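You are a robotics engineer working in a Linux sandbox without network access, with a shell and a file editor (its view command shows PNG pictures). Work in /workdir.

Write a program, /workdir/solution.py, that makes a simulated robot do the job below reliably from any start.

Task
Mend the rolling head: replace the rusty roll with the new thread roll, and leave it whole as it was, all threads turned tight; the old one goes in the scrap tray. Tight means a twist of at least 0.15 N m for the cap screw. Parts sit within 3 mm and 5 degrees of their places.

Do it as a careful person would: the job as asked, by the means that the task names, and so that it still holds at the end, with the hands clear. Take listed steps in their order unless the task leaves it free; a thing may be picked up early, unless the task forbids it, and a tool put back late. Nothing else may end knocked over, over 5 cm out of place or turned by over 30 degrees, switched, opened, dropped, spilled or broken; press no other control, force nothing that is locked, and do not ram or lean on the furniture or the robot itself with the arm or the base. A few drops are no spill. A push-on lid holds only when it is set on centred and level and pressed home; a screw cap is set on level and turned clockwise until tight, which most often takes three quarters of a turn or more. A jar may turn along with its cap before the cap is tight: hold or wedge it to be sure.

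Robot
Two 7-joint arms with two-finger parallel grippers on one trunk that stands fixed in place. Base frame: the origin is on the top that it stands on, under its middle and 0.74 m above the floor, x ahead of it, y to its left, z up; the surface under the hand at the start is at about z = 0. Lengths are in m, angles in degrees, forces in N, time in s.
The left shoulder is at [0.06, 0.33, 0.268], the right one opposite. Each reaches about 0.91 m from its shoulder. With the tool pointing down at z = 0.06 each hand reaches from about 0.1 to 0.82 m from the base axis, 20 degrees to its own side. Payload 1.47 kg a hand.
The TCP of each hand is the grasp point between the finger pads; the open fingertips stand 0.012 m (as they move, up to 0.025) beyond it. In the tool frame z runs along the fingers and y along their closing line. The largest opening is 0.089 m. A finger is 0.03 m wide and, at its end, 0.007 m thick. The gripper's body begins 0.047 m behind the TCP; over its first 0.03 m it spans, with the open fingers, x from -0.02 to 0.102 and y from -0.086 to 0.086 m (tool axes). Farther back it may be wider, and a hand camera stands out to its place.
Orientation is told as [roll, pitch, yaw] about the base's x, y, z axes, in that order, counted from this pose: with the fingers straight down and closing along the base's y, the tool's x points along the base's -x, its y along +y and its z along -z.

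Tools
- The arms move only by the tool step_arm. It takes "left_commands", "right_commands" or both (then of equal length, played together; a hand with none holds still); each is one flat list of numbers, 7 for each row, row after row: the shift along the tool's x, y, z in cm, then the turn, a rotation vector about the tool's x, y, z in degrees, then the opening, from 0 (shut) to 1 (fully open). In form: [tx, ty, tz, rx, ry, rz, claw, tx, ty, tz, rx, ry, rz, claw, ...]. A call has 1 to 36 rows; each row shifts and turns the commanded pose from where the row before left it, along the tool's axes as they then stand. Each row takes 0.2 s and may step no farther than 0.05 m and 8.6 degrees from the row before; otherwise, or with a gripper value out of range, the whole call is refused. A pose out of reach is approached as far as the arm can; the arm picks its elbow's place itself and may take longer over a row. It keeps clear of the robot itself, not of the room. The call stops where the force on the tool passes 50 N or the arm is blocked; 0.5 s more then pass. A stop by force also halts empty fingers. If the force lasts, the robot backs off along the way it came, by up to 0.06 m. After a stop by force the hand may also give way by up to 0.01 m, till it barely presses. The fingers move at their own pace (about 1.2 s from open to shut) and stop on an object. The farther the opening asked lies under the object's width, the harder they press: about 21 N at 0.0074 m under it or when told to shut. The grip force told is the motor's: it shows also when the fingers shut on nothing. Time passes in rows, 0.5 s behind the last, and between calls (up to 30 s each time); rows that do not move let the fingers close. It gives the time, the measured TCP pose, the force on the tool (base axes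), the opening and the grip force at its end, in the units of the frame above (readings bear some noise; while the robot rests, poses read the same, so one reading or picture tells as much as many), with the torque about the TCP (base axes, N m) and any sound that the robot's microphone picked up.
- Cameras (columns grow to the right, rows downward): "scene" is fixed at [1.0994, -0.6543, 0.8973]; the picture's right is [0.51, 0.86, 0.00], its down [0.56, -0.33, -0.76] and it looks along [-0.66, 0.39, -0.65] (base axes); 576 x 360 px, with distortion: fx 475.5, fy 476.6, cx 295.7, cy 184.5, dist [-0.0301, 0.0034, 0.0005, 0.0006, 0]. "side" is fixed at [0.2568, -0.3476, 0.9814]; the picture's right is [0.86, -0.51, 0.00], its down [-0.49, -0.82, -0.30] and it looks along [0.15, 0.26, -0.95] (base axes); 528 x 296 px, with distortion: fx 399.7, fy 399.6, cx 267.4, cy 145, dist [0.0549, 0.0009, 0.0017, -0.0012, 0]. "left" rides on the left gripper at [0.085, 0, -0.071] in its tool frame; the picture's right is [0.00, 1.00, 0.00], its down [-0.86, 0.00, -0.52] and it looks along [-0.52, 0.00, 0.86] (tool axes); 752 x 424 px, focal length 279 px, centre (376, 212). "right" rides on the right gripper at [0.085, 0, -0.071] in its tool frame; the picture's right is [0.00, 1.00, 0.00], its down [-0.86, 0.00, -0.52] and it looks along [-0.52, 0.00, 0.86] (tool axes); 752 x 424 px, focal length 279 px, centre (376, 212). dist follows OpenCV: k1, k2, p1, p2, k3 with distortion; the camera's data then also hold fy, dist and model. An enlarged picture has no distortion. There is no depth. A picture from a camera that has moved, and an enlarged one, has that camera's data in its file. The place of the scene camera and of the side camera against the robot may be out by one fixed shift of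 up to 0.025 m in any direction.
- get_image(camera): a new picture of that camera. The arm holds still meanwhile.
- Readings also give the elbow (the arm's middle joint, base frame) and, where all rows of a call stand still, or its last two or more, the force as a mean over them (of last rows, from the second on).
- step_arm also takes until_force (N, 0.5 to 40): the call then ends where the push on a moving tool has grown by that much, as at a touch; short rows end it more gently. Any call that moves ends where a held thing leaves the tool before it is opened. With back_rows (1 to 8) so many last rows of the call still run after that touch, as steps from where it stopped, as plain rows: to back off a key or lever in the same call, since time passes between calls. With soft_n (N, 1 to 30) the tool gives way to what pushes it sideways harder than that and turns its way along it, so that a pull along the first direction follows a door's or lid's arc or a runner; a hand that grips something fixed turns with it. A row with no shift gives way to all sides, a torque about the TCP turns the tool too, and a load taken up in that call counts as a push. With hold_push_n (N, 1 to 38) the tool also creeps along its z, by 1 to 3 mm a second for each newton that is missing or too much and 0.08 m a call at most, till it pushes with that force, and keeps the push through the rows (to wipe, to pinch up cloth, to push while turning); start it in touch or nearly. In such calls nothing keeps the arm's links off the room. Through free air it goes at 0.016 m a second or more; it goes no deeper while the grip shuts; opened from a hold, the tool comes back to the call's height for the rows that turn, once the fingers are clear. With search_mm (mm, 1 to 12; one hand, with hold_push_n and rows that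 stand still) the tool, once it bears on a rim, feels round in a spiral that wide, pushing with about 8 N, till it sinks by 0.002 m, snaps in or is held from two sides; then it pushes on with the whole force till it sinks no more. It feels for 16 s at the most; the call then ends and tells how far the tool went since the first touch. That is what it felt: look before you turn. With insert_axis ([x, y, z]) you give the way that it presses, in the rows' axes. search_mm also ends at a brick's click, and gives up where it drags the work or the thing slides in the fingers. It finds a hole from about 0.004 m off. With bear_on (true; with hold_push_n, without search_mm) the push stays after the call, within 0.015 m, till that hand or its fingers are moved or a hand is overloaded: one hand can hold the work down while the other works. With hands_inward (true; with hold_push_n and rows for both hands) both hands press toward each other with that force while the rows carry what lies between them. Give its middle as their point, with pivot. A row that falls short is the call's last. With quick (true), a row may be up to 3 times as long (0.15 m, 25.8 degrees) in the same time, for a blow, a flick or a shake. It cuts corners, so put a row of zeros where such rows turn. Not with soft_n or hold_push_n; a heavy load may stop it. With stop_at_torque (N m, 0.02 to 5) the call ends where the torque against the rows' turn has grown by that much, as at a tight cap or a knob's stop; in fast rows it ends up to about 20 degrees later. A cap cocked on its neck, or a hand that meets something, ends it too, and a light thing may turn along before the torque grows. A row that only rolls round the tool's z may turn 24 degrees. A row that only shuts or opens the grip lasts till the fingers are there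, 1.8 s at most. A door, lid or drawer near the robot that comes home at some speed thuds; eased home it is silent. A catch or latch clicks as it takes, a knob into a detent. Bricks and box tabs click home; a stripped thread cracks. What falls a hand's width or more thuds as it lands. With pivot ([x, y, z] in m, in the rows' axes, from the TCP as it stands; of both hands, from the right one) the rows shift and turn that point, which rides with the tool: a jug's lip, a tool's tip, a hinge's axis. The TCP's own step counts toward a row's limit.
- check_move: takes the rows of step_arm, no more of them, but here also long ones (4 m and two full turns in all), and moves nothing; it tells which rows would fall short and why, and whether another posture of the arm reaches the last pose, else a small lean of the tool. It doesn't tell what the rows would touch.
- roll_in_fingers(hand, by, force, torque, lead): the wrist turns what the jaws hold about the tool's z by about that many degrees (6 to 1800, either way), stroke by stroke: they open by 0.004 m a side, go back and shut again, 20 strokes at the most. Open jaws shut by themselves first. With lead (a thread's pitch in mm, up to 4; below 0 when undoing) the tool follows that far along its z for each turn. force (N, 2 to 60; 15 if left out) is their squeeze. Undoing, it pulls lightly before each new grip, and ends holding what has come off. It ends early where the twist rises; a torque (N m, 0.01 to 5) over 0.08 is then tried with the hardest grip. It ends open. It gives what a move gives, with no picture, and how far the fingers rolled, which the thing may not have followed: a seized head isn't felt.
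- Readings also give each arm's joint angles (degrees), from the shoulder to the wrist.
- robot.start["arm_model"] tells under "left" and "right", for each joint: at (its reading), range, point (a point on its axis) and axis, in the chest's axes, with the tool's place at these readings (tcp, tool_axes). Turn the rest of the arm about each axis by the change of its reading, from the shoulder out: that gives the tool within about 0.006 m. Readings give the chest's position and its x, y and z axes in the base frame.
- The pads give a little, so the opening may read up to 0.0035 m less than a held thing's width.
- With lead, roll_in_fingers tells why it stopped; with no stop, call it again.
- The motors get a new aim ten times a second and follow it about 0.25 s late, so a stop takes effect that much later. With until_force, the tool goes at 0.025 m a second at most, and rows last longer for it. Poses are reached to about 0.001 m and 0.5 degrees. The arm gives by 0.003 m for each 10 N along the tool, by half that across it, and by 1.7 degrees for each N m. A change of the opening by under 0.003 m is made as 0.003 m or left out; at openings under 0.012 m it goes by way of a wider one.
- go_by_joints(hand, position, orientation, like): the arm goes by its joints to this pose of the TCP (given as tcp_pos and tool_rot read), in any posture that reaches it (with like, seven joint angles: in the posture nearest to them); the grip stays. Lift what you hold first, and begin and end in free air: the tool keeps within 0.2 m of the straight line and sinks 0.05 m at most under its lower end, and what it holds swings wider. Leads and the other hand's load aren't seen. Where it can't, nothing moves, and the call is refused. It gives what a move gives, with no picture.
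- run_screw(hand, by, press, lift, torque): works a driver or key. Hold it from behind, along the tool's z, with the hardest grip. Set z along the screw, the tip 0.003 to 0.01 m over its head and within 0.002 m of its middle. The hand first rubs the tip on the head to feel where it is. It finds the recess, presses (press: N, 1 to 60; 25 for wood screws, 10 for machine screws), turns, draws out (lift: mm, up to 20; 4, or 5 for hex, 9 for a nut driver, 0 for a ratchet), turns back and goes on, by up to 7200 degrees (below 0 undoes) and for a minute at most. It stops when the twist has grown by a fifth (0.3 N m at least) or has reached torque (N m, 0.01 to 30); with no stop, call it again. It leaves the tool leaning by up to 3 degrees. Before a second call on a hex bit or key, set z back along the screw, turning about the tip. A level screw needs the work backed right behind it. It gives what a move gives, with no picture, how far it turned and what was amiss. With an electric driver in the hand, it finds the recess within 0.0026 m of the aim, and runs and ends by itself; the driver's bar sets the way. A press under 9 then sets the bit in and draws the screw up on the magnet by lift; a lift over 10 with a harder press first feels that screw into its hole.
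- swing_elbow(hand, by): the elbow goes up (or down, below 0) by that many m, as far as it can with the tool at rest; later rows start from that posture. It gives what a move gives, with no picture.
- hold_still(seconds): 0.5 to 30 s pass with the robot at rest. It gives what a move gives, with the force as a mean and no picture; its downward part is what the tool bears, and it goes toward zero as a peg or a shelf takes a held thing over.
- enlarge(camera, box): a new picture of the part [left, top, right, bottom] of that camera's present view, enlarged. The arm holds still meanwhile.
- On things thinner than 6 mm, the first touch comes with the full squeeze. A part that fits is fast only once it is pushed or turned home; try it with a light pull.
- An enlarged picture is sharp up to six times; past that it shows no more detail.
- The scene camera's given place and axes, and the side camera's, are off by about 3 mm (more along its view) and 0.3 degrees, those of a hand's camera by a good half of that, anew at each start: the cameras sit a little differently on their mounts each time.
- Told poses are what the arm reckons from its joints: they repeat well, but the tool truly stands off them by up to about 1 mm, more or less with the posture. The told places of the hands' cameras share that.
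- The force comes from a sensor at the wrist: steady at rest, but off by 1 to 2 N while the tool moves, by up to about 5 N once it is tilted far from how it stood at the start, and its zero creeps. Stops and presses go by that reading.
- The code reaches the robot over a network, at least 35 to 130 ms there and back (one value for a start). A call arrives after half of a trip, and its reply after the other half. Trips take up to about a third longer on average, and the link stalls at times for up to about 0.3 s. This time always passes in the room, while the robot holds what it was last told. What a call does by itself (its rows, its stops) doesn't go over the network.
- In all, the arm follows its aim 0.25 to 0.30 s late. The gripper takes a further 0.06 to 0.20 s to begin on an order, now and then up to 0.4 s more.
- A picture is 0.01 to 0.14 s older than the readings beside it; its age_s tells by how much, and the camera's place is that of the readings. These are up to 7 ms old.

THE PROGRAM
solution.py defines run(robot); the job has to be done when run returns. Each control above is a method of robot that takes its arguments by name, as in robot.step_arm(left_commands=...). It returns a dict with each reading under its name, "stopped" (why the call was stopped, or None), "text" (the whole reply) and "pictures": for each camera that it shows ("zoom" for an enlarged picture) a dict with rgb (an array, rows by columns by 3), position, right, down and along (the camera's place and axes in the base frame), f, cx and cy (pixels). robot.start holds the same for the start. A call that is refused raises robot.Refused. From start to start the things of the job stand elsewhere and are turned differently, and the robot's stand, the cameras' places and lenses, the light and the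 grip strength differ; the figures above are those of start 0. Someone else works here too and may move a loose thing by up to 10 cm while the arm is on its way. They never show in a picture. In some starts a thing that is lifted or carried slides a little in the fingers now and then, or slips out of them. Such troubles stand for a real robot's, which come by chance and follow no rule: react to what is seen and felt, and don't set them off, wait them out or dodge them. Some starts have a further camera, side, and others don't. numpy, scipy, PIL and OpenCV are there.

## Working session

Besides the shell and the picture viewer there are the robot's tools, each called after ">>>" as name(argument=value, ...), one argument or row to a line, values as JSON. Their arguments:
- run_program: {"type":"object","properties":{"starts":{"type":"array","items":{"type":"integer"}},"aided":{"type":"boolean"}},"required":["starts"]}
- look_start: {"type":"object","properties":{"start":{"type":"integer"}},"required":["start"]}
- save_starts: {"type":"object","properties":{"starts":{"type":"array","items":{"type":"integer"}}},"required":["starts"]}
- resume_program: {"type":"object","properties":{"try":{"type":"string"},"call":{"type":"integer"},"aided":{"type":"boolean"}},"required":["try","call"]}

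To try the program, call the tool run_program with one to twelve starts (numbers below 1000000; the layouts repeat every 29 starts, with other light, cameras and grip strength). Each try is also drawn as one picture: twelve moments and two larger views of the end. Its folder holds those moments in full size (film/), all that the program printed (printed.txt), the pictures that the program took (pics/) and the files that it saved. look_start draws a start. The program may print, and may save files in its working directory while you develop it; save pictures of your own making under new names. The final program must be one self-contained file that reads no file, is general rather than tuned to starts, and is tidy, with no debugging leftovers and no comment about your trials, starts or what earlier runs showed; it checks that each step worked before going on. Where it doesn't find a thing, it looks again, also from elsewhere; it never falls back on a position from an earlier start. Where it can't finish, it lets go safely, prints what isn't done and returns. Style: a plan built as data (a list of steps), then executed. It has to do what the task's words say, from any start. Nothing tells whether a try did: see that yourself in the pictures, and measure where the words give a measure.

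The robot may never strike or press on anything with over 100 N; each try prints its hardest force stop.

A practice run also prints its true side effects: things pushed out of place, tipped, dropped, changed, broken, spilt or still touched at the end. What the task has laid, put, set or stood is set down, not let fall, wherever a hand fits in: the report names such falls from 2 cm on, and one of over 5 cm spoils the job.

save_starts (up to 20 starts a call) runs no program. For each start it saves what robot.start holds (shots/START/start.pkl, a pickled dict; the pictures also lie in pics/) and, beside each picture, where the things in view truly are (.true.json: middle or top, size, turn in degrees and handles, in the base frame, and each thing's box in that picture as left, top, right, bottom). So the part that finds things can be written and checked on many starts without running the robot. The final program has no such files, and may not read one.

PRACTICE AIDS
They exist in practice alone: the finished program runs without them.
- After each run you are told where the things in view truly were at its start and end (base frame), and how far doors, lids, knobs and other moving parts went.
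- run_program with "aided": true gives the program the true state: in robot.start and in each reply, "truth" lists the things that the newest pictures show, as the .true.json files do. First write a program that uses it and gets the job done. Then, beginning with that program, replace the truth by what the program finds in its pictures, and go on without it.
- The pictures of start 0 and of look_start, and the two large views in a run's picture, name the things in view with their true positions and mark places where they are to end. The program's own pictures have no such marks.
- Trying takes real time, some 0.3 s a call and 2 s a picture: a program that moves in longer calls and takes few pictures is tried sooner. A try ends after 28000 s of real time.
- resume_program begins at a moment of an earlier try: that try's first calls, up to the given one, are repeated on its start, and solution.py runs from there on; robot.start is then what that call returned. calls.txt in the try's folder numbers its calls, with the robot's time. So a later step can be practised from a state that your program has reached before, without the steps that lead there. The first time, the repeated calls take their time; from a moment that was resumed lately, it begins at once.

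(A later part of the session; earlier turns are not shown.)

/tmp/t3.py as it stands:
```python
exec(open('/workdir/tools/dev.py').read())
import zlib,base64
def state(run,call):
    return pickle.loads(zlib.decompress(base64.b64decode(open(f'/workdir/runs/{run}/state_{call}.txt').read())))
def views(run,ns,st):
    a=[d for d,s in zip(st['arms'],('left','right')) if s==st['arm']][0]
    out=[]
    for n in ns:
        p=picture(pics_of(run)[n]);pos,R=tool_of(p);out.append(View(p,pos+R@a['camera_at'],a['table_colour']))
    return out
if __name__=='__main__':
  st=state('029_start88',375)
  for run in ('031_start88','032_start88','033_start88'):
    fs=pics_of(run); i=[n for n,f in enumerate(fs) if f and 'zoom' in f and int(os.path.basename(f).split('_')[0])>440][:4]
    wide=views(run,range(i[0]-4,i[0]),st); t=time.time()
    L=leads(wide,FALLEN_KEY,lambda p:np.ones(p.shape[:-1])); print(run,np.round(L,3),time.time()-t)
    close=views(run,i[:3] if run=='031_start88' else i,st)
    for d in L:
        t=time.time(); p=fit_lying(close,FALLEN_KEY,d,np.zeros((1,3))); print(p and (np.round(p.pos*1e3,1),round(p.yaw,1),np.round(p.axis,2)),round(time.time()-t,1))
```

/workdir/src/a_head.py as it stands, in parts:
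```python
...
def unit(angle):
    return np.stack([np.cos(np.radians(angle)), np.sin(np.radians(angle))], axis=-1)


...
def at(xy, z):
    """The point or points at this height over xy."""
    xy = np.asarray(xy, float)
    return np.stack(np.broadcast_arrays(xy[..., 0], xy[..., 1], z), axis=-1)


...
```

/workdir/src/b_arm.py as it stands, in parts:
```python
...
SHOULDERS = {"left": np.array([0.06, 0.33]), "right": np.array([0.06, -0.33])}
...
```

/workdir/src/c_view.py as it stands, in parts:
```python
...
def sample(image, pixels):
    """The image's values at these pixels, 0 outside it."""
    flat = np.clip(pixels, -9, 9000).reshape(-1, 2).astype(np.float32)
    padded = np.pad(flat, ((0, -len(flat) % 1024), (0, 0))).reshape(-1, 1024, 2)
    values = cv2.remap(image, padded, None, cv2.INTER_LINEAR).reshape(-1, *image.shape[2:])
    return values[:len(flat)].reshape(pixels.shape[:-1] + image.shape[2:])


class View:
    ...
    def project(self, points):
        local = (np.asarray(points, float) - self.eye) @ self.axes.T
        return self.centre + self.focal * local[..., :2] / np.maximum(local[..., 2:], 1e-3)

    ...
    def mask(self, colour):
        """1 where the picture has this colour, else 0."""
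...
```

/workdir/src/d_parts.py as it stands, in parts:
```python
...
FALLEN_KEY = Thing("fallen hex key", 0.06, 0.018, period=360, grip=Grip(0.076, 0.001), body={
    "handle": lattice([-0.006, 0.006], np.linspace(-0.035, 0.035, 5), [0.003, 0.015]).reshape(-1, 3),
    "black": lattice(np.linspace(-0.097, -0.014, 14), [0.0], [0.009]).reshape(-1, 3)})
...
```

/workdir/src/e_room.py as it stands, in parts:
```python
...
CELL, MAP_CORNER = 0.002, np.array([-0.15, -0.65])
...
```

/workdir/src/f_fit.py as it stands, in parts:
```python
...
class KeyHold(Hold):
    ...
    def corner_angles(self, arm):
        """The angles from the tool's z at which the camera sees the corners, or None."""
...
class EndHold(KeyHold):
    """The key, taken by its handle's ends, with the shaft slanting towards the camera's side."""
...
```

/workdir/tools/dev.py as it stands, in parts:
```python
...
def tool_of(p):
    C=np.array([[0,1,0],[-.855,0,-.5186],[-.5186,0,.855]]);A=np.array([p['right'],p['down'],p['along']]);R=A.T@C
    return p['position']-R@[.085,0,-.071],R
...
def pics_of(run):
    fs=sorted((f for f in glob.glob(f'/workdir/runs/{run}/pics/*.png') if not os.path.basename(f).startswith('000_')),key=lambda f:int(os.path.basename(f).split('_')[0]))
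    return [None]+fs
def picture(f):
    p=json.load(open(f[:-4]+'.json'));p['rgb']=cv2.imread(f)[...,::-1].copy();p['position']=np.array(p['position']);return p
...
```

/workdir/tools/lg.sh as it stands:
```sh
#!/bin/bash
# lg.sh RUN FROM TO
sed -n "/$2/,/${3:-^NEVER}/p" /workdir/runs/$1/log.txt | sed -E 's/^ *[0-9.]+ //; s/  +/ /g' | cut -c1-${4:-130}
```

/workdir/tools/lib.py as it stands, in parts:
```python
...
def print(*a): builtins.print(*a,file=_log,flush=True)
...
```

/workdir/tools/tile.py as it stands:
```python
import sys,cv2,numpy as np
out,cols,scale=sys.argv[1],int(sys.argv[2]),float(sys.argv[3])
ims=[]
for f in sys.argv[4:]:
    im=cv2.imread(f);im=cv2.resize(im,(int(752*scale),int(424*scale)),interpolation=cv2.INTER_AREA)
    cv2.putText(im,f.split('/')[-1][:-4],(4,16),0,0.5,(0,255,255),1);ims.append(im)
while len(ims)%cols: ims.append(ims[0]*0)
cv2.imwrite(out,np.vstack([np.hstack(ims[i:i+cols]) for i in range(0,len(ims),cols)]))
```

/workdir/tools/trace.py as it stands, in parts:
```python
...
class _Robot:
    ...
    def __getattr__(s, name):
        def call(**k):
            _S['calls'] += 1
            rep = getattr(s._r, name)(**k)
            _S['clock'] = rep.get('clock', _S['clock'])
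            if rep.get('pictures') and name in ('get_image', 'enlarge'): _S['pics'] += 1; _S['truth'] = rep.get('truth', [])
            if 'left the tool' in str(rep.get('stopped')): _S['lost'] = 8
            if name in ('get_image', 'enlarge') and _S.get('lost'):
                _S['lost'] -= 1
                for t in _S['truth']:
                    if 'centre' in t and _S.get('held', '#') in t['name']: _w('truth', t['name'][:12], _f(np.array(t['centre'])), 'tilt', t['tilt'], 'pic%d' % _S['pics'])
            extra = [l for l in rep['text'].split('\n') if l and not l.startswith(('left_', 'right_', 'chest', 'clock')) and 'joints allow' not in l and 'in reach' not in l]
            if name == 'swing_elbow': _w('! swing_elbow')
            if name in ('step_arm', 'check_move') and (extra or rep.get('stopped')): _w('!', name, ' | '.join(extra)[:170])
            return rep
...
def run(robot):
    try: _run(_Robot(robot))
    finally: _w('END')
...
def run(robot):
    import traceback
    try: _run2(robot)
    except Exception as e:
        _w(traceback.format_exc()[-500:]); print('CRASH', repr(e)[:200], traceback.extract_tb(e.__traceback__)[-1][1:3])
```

```bash
cd /workdir && tools/lg.sh 034_start88 "== tighten" "END" 160 | head -70
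```

```text
#393 == tighten cap screw 3
#393 > take_key 
#396 fit_oblong hex_key,[556.1 -300.3 180.0] -> None 
#396 > restore_key 
#396 > search fallen_hex_key
#405 leads (_,_,_,_),fallen_hex_key -> ([358.0 -322.0 5.0],[308.0 -352.0 5.0],[332.0 -336.0 25.0],[292.0 -70.0 25.0]) 
#405 > examine fallen_hex_key,[358.0 -322.0 5.0]
#406 ! detour [460.1 -257.4 303.2] [358.0 -322.0 170.0]
#409 ! detour [357.8 -322.0 170.0] [358.0 -322.0 170.0]
#413 ! detour [357.8 -322.0 170.2] [358.0 -322.0 170.0]
#416 ! swing_elbow
#418 fit_lying (_,_,_),fallen_hex_key,[358.0 -322.0 5.0] -> P([340.4 -343.7 6.8],-177.8,lean89>123) q0.91 pic10 true [336.0 -335.0 0.0] tilt 180 yaw -148.0
#418 examine -> True 
#418 > topple_key P([340.4 -343.7 6.8],-177.8,lean89>123)
#422 feel [321.8 -310.9 108.5] miss [-0.5 -0.1 -0.0] dF [ 0.1 -0.3 -0.1] gap 0.0 elb -0.00
#423 ! step_arm heard: thud
#423 feel [359.8 -369.6 108.5] miss [-0.5 -0.2 0.2] dF [-0.1 -0.2 -0.1] gap 0.0 elb -0.01
#425 > search fallen_hex_key
#429 ! swing_elbow
#434 ! swing_elbow
#436 leads (_,_,_,_),fallen_hex_key -> ([326.0 -374.0 5.0],[374.0 -342.0 5.0],[350.0 -354.0 35.0],[286.0 -120.0 85.0]) 
#436 > examine fallen_hex_key,[326.0 -374.0 5.0]
#438 ! swing_elbow
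#444 fit_lying (_,_,_),fallen_hex_key,[326.0 -374.0 5.0] -> P([350.7 -357.0 0.0],122.6) q0.95 pic17 true [373.0 -394.0 0.0] tilt 90 yaw -148.0
#444 examine -> True 
#444 > lay_key_anew 
#444 > try_to_take fallen_hex_key
#445 choose_grip fallen_hex_key -> (122.6,0) 
#446 ! swing_elbow
#450 feel [350.7 -357.0 18.0] miss [-0.1 0.2 0.0] dF [0.4 0.4 0.3] gap 88.7 elb 0.02
#451 grasp fallen_hex_key,122.6,0,0.0889 -> True 
#452 feel [350.7 -357.0 33.0] miss [-0.0 -0.1 0.0] dF [-0.1 0.4 -0.4] gap 76.0 elb 0.03
#452 lift P([350.7 -357.0 0.0],122.6),122.6 -> True 
#452 try_to_take -> True 
#452 > set_aside 
#452 > try_to_set_down [354.0 -362.0 0.0],()
#452 try_to_set_down -> False 
#452 > try_to_set_down [306.0 -402.0 0.0],()
#452 try_to_set_down -> False 
#452 > try_to_set_down [378.0 -418.0 0.0],()
#452 try_to_set_down -> False 
#452 > try_to_set_down [330.0 -458.0 0.0],()
#452 try_to_set_down -> False 
#452 > try_to_set_down [442.0 -426.0 0.0],(130.9,165.9,200.9)
#455 ! swing_elbow
#458 feel [441.6 -426.0 30.1] miss [0.2 -0.0 0.5] dF [-0.1 -0.3 0.1] gap 76.0 elb -0.01
#459 feel [441.6 -426.0 16.6] miss [0.2 -0.3 1.7] dF [-0.8 0.2 3.1] gap 76.0 elb -0.01
#459 lower [442.0 -426.0 0.0],165.9,0.012 -> 0.0002013 
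#461 try_to_set_down -> True 
#461 > examine fallen_hex_key,[442.0 -426.0 9.0]
#469 fit_lying (_,_,_),fallen_hex_key,[442.0 -426.0 9.0] -> P([442.6 -424.6 0.0],165.8) q0.94 pic20 true [485.0 -436.0 0.0] tilt 90 yaw -104.0
#469 examine -> True 
#470 > try_to_take fallen_hex_key,(165.8,45)
#473 ! step_arm stops so far: 1 | stopped in row 4 (right hand): the arm was blocked (arm near the robot's body); the commanded pose is now the measured one
#474 ! step_arm stops so far: 1
#474 feel [441.2 -424.3 23.6] miss [0.7 0.8 0.7] dF [0.1 0.1 0.1] gap 88.7 elb -0.06
#475 ! step_arm stops so far: 1
#475 grasp fallen_hex_key,165.8,45,0.0889 -> True 
#476 ! step_arm stops so far: 1
#476 feel [441.2 -424.3 38.6] miss [0.8 0.4 1.2] dF [ 0. 0.1 -0.8] gap 76.0 elb -0.06
#476 lift P([442.6 -424.6 0.0],165.8),165.8 -> True 
#476 try_to_take -> True 
#476 > holster 
#478 ! step_arm stops so far: 1
#479 ! step_arm stops so far: 1
#480 ! step_arm stops so far: 1
#481 measure -> True fallen hex key [1.9 0.5 1.7 34.2 0.0] q0.94 pic21 err [-6.5 -0.7 3.7] tilt 45
#483 ! step_arm stops so far: 1
#484 fit_standing key_holder,[556.1 -300.3 0.0],0.008 -> None q0.20 pic22 
#485 ! step_arm stops so far: 1
```

```bash
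cd /workdir && sed -i "s/and 'in reach' not in l\]/and 'in reach' not in l and 'stops so far' not in l]/" tools/trace.py; tools/lg.sh 034_start88 "#476 *> holster" "END" 150 | grep -v "stops so far" | head -60; sed -n '468,476p' runs/034_start88/calls.txt; ls runs/034_start88/pics/*zoom.png | tail -22 | tr '\n' ' '
```

```text
#476 > holster 
#481 measure -> True fallen hex key [1.9 0.5 1.7 34.2 0.0] q0.94 pic21 err [-6.5 -0.7 3.7] tilt 45
#484 fit_standing key_holder,[556.1 -300.3 0.0],0.008 -> None q0.20 pic22 
#486 feel [555.5 -299.7 103.5] miss [-0.6 -0.3 38.9] dF [-1. -1.3 1.7] gap 76.0 elb 0.03
#491 measure -> True fallen hex key [15.0 0.5 -13.5 -7.3 0.0] q0.20 pic23 err [11.0 -0.3 11.2] tilt 44
#494 fit_standing key_holder,[556.1 -300.3 0.0],0.008 -> None q0.19 pic24 
#496 feel [541.5 -304.7 85.7] miss [3.1 1.1 3.9] dF [2. 0.9 6.1] gap 76.0 elb 0.02
#502 fit_oblong hex_key,[556.1 -300.3 180.0] -> None 
#502 > restore_key 
#502 > search fallen_hex_key
#510 ! swing_elbow
#512 leads (_,_,_,_),fallen_hex_key -> ([486.0 -274.0 25.0],[490.0 -316.0 5.0],[286.0 -88.0 5.0],[290.0 -102.0 65.0]) 
#512 > examine fallen_hex_key,[486.0 -274.0 25.0]
#514 ! swing_elbow
#520 fit_lying (_,_,_),fallen_hex_key,[486.0 -274.0 25.0] -> P([486.6 -303.2 20.5],-0.3) q0.94 pic32 true [442.0 -304.0 20.0] tilt 90 yaw -91.0
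#520 examine -> True 
#520 > lay_key_anew 
#520 > try_to_take fallen_hex_key
#521 choose_grip fallen_hex_key -> (179.7,0) 
#521 ! detour [453.9 -353.6 318.0] [486.6 -303.2 155.4]
#526 feel [486.6 -303.2 38.5] miss [0.5 0.8 0.2] dF [-0.2 -0.3 0.2] gap 88.7 elb 0.03
#527 grasp fallen_hex_key,179.7,0,0.0889 -> True 
#528 feel [486.6 -303.2 53.5] miss [-0.4 1.0 1.1] dF [-0.1 -0.2 -0.7] gap 76.0 elb 0.03
#528 lift P([486.6 -303.2 20.5],-0.3),179.7 -> True 
#528 try_to_take -> True 
#528 > set_aside 
#528 > try_to_set_down [394.0 -370.0 0.0],()
#528 try_to_set_down -> False 
#528 > try_to_set_down [434.0 -418.0 0.0],(311.8,346.8,381.8)
#533 feel [433.9 -418.9 30.4] miss [-0.1 0.6 -0.2] dF [-0.3 0.1 0.1] gap 76.0 elb 0.02
#534 feel [433.9 -418.9 16.9] miss [0.6 -0.0 1.8] dF [-2.1 0.4 4.5] gap 76.0 elb 0.02
#534 lower [434.0 -418.0 0.0],381.8,0.012 -> 0.0003406 
#536 try_to_set_down -> True 
#536 > examine fallen_hex_key,[434.0 -418.0 9.0]
#544 fit_lying (_,_,_),fallen_hex_key,[434.0 -418.0 9.0] -> P([435.6 -416.8 0.0],-158.0) q0.98 pic35 true [476.0 -401.0 0.0] tilt 90 yaw 112.0
#544 examine -> True 
#545 > try_to_take fallen_hex_key,(202,45)
#546 ! swing_elbow
#550 feel [434.3 -417.4 23.6] miss [0.0 0.1 0.7] dF [-0.4 -0.2 -0.5] gap 88.7 elb -0.26
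#551 grasp fallen_hex_key,202,45,0.0889 -> True 
#552 feel [434.3 -417.4 38.6] miss [0.0 -0.1 0.8] dF [ 0. 0. -0.7] gap 76.0 elb -0.25
#552 lift P([435.6 -416.8 0.0],202.0),202 -> True 
#552 try_to_take -> True 
#552 > holster 
#555 ! swing_elbow
#557 measure -> True fallen hex key [2.7 0.1 1.5 33.9 0.0] q0.98 pic36 err [-5.9 -0.3 4.3] tilt 45
#558 ! detour [329.5 -387.5 241.7] [554.7 -300.0 241.7]
#560 ! step_arm right hand out of reach, approached as far as the arm can: row 10 (row 10: the arm is stretched; short by 0.019 m and 4.0 degrees) | s
#562 fit_standing key_holder,[556.1 -300.3 0.0],0.008 -> None q0.16 pic37 
#564 feel [554.7 -300.0 103.7] miss [-0.5 -0.6 23.7] dF [ 2.9 0.3 -3.7] gap 76.0 elb -0.07
#570 fit_oblong hex_key,[556.1 -300.3 180.0] -> P([555.4 -303.5 0.0],83.8) 
#571 ! detour [555.8 -300.6 180.1] [555.4 -303.5 180.0]
#576 fit_oblong hex_key,[555.4 -303.5 0.0] -> P([554.5 -304.6 0.0],83.6) 
#578 feel [554.5 -304.6 99.0] miss [0.7 0.1 0.3] dF [-0.2 0. 0. ] gap 40.0 elb -0.05
#580 feel [554.5 -304.6 149.0] miss [-0.0 -0.4 0.4] dF [-0.4 0.1 -1. ] gap 17.6 elb -0.03
#584 measure -> True hex key [0.5 0.0 -3.7 1.9 0.0] q0.16 pic40 err [0.2 0.3 0.0] tilt 2
#584 > try_key 2,-1,0
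#584 ! detour [611.8 -325.3 239.5] [381.1 -147.5 235.3]
#587 ! swing_elbow
#590 feel [381.1 -147.5 190.3] miss [-0.1 -0.3 0.2] dF [ 0. -0.3 0.3] gap 17.6 elb 0.06
468 1089.3 s step_arm
469 1089.4 s enlarge
470 1090.2 s check_move
471 1094.2 s step_arm
472 1095.0 s step_arm
473 1096.8 s step_arm
474 1102.6 s step_arm
475 1104.6 s step_arm
476 1106.1 s step_arm
runs/034_start88/pics/518_zoom.png runs/034_start88/pics/520_zoom.png runs/034_start88/pics/523_zoom.png runs/034_start88/pics/535_zoom.png runs/034_start88/pics/538_zoom.png runs/034_start88/pics/545_zoom.png runs/034_start88/pics/548_zoom.png runs/034_start88/pics/571_zoom.png runs/034_start88/pics/573_zoom.png runs/034_start88/pics/575_zoom.png runs/034_start88/pics/595_zoom.png runs/034_start88/pics/598_zoom.png runs/034_start88/pics/600_zoom.png runs/034_start88/pics/613_zoom.png runs/034_start88/pics/618_zoom.png runs/034_start88/pics/640_zoom.png runs/034_start88/pics/657_zoom.png runs/034_start88/pics/660_zoom.png runs/034_start88/pics/671_zoom.png runs/034_start88/pics/673_zoom.png runs/034_start88/pics/675_zoom.png runs/034_start88/pics/677_zoom.png 
```

```bash
cd /workdir && python3 - <<'E'
exec(open('tools/dev.py').read())
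fs=pics_of('034_start88'); print(len(fs))
import subprocess
subprocess.run(['python3','tools/tile.py','view/t.png','2','0.85',fs[21],fs[22],fs[23],fs[36]])
E
```

```text
49
```

View /workdir/view/t.png

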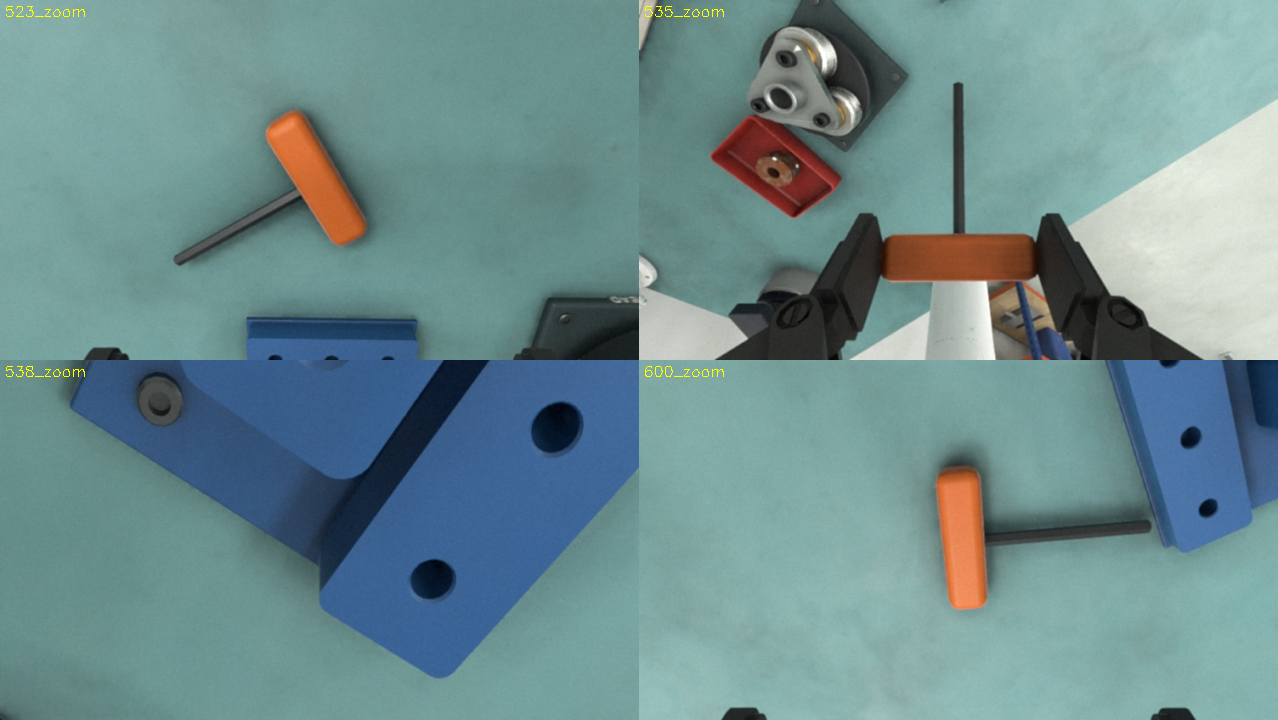

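```bash
cd /workdir && cat > /tmp/t4.py <<'E'
exec(open('/tmp/t3.py').read().split("if __name__")[0])
st=state('029_start88',375); run='034_start88'
for n in (19,20,21,34,35,36):
    v=views(run,[n],st)[0]
    c,yaw=(np.array([442.6,-424.6])*1e-3,165.8) if n<30 else (np.array([435.6,-416.8])*1e-3,202.)
    for z in (0.013,):
        s=np.arange(-0.11,0.06,0.0001)
        m=v.mask('handle');b=v.mask('black')
        row=np.mean([sample(m,v.project(at(c+s[:,None]*unit(yaw)+o*unit(yaw+90),z))) for o in (-.02,-.015,.015,.02)],axis=0)
        col=sample(m,v.project(at(c+s[:,None]*unit(yaw+90),z)))
        sh=sample(b,v.project(at(c+s[:,None]*unit(yaw),0.009)))
        i=np.flatnonzero(row>.5);j=np.flatnonzero(col>.5);k=np.flatnonzero(sh>.5)
        print(n,np.round((v.eye[:2]-c)@np.array([unit(yaw),unit(yaw+90)]).T*1e3),'x',np.round(s[i[[0,-1]]]*1e3,1),'y',np.round(s[j[[0,-1]]]*1e3,1),'tip',np.round(s[k[0]]*1e3,1) if len(k) else None)
class A: pass
for n in (22,24,37):
    v=views(run,[n],st)[0]; p=picture(pics_of(run)[n]); a=A(); a.pos,a.axes=tool_of(p); a.camera_at=st['arms'][1]['camera_at']; a.look_closely=lambda *x:v
    h=EndHold(FALLEN_KEY,np.array([-.009,0,.011,45,0])); print(n,h.corner_angles(a))
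E
python3 /tmp/t4.py; grep -h -A12 '"tee handled' shots/0/pics/*scene*.true.json | tr -d ' \n' | cut -c1-300
```

```text
19 [ 44. -71.] x [-10.3  11.9] y [-38.3  38.4] tip -96.5
20 [-81.   1.] x [-13.4  10.4] y [-36.3  39.2] tip -81.2
21 [43. 74.] x [-10.2  12.3] y [-35.9  40.6] tip -95.6
34 [78. 35.] x [-10.7  13.2] y [-37.4  38.4] tip -99.2
35 [-67.  47.] x [-13.2  10.2] y [-36.8  39.2] tip -97.2
36 [ -5. -84.] x [-11.4  10.4] y [-39.3  37.6] tip -103.2
22 [ 8.81 44.09 54.14]
24 [26.99 44.06 54.08]
37 [ 8.72 43.85 53.96]
{"time_s":0.0,"things":[{"name":"threadroll","centre":[0.233,-0.257,0.013],"size":[0.046,0.046,0.026],"yaw":141.0,"tilt":0,"foot_top_z":[0.0,0.026],"box":[248,195,265,213]},{"name":"bronzethrustwasher","centre":[0.367,-0.199,0.073],"size":[0.03,0.03,0.006],"yaw":-45.0,"tilt":0,"foot_top_z":[0.07,0.0
```

```bash
cd /workdir && cat > /tmp/t5.py <<'E'
exec(open('/tmp/t3.py').read().split("if __name__")[0])
ims=[]
for s in (88,89,91,95,96,108):
    run=f'029_start{s}'; c=sorted(int(re.findall(r'state_(\d+)',f)[0]) for f in glob.glob(f'/workdir/runs/{run}/state_*'))[1]
    st=state(run,c); m={z:np.unpackbits(v)[:500*650].reshape(500,650) for z,v in st['room'].items()}
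    im=np.dstack([m[0.0]*120+m[0.07]*100]*3).astype('uint8')
    for n,(p,y,l) in st['places'].items():
        q=((p[:2]-MAP_CORNER)/CELL).astype(int); cv2.circle(im,(int(q[1]),int(q[0])),5,(0,0,255) if 'key' in n else (255,0,0),-1)
    for sh in SHOULDERS.values():
        q=((sh-MAP_CORNER)/CELL).astype(int); cv2.circle(im,(int(q[1]),int(q[0])),8,(0,200,0),-1)
    im=cv2.resize(im[::-1,::-1],None,fx=.6,fy=.6,interpolation=cv2.INTER_AREA); cv2.putText(im,str(s),(5,20),0,.7,(0,255,255),2); ims.append(np.pad(im,((2,2),(2,2),(0,0)),constant_values=255))
cv2.imwrite('/workdir/view/t.png',np.vstack([np.hstack(ims[:3]),np.hstack(ims[3:])]))
E
python3 /tmp/t5.py
```

```text
(no output)
```

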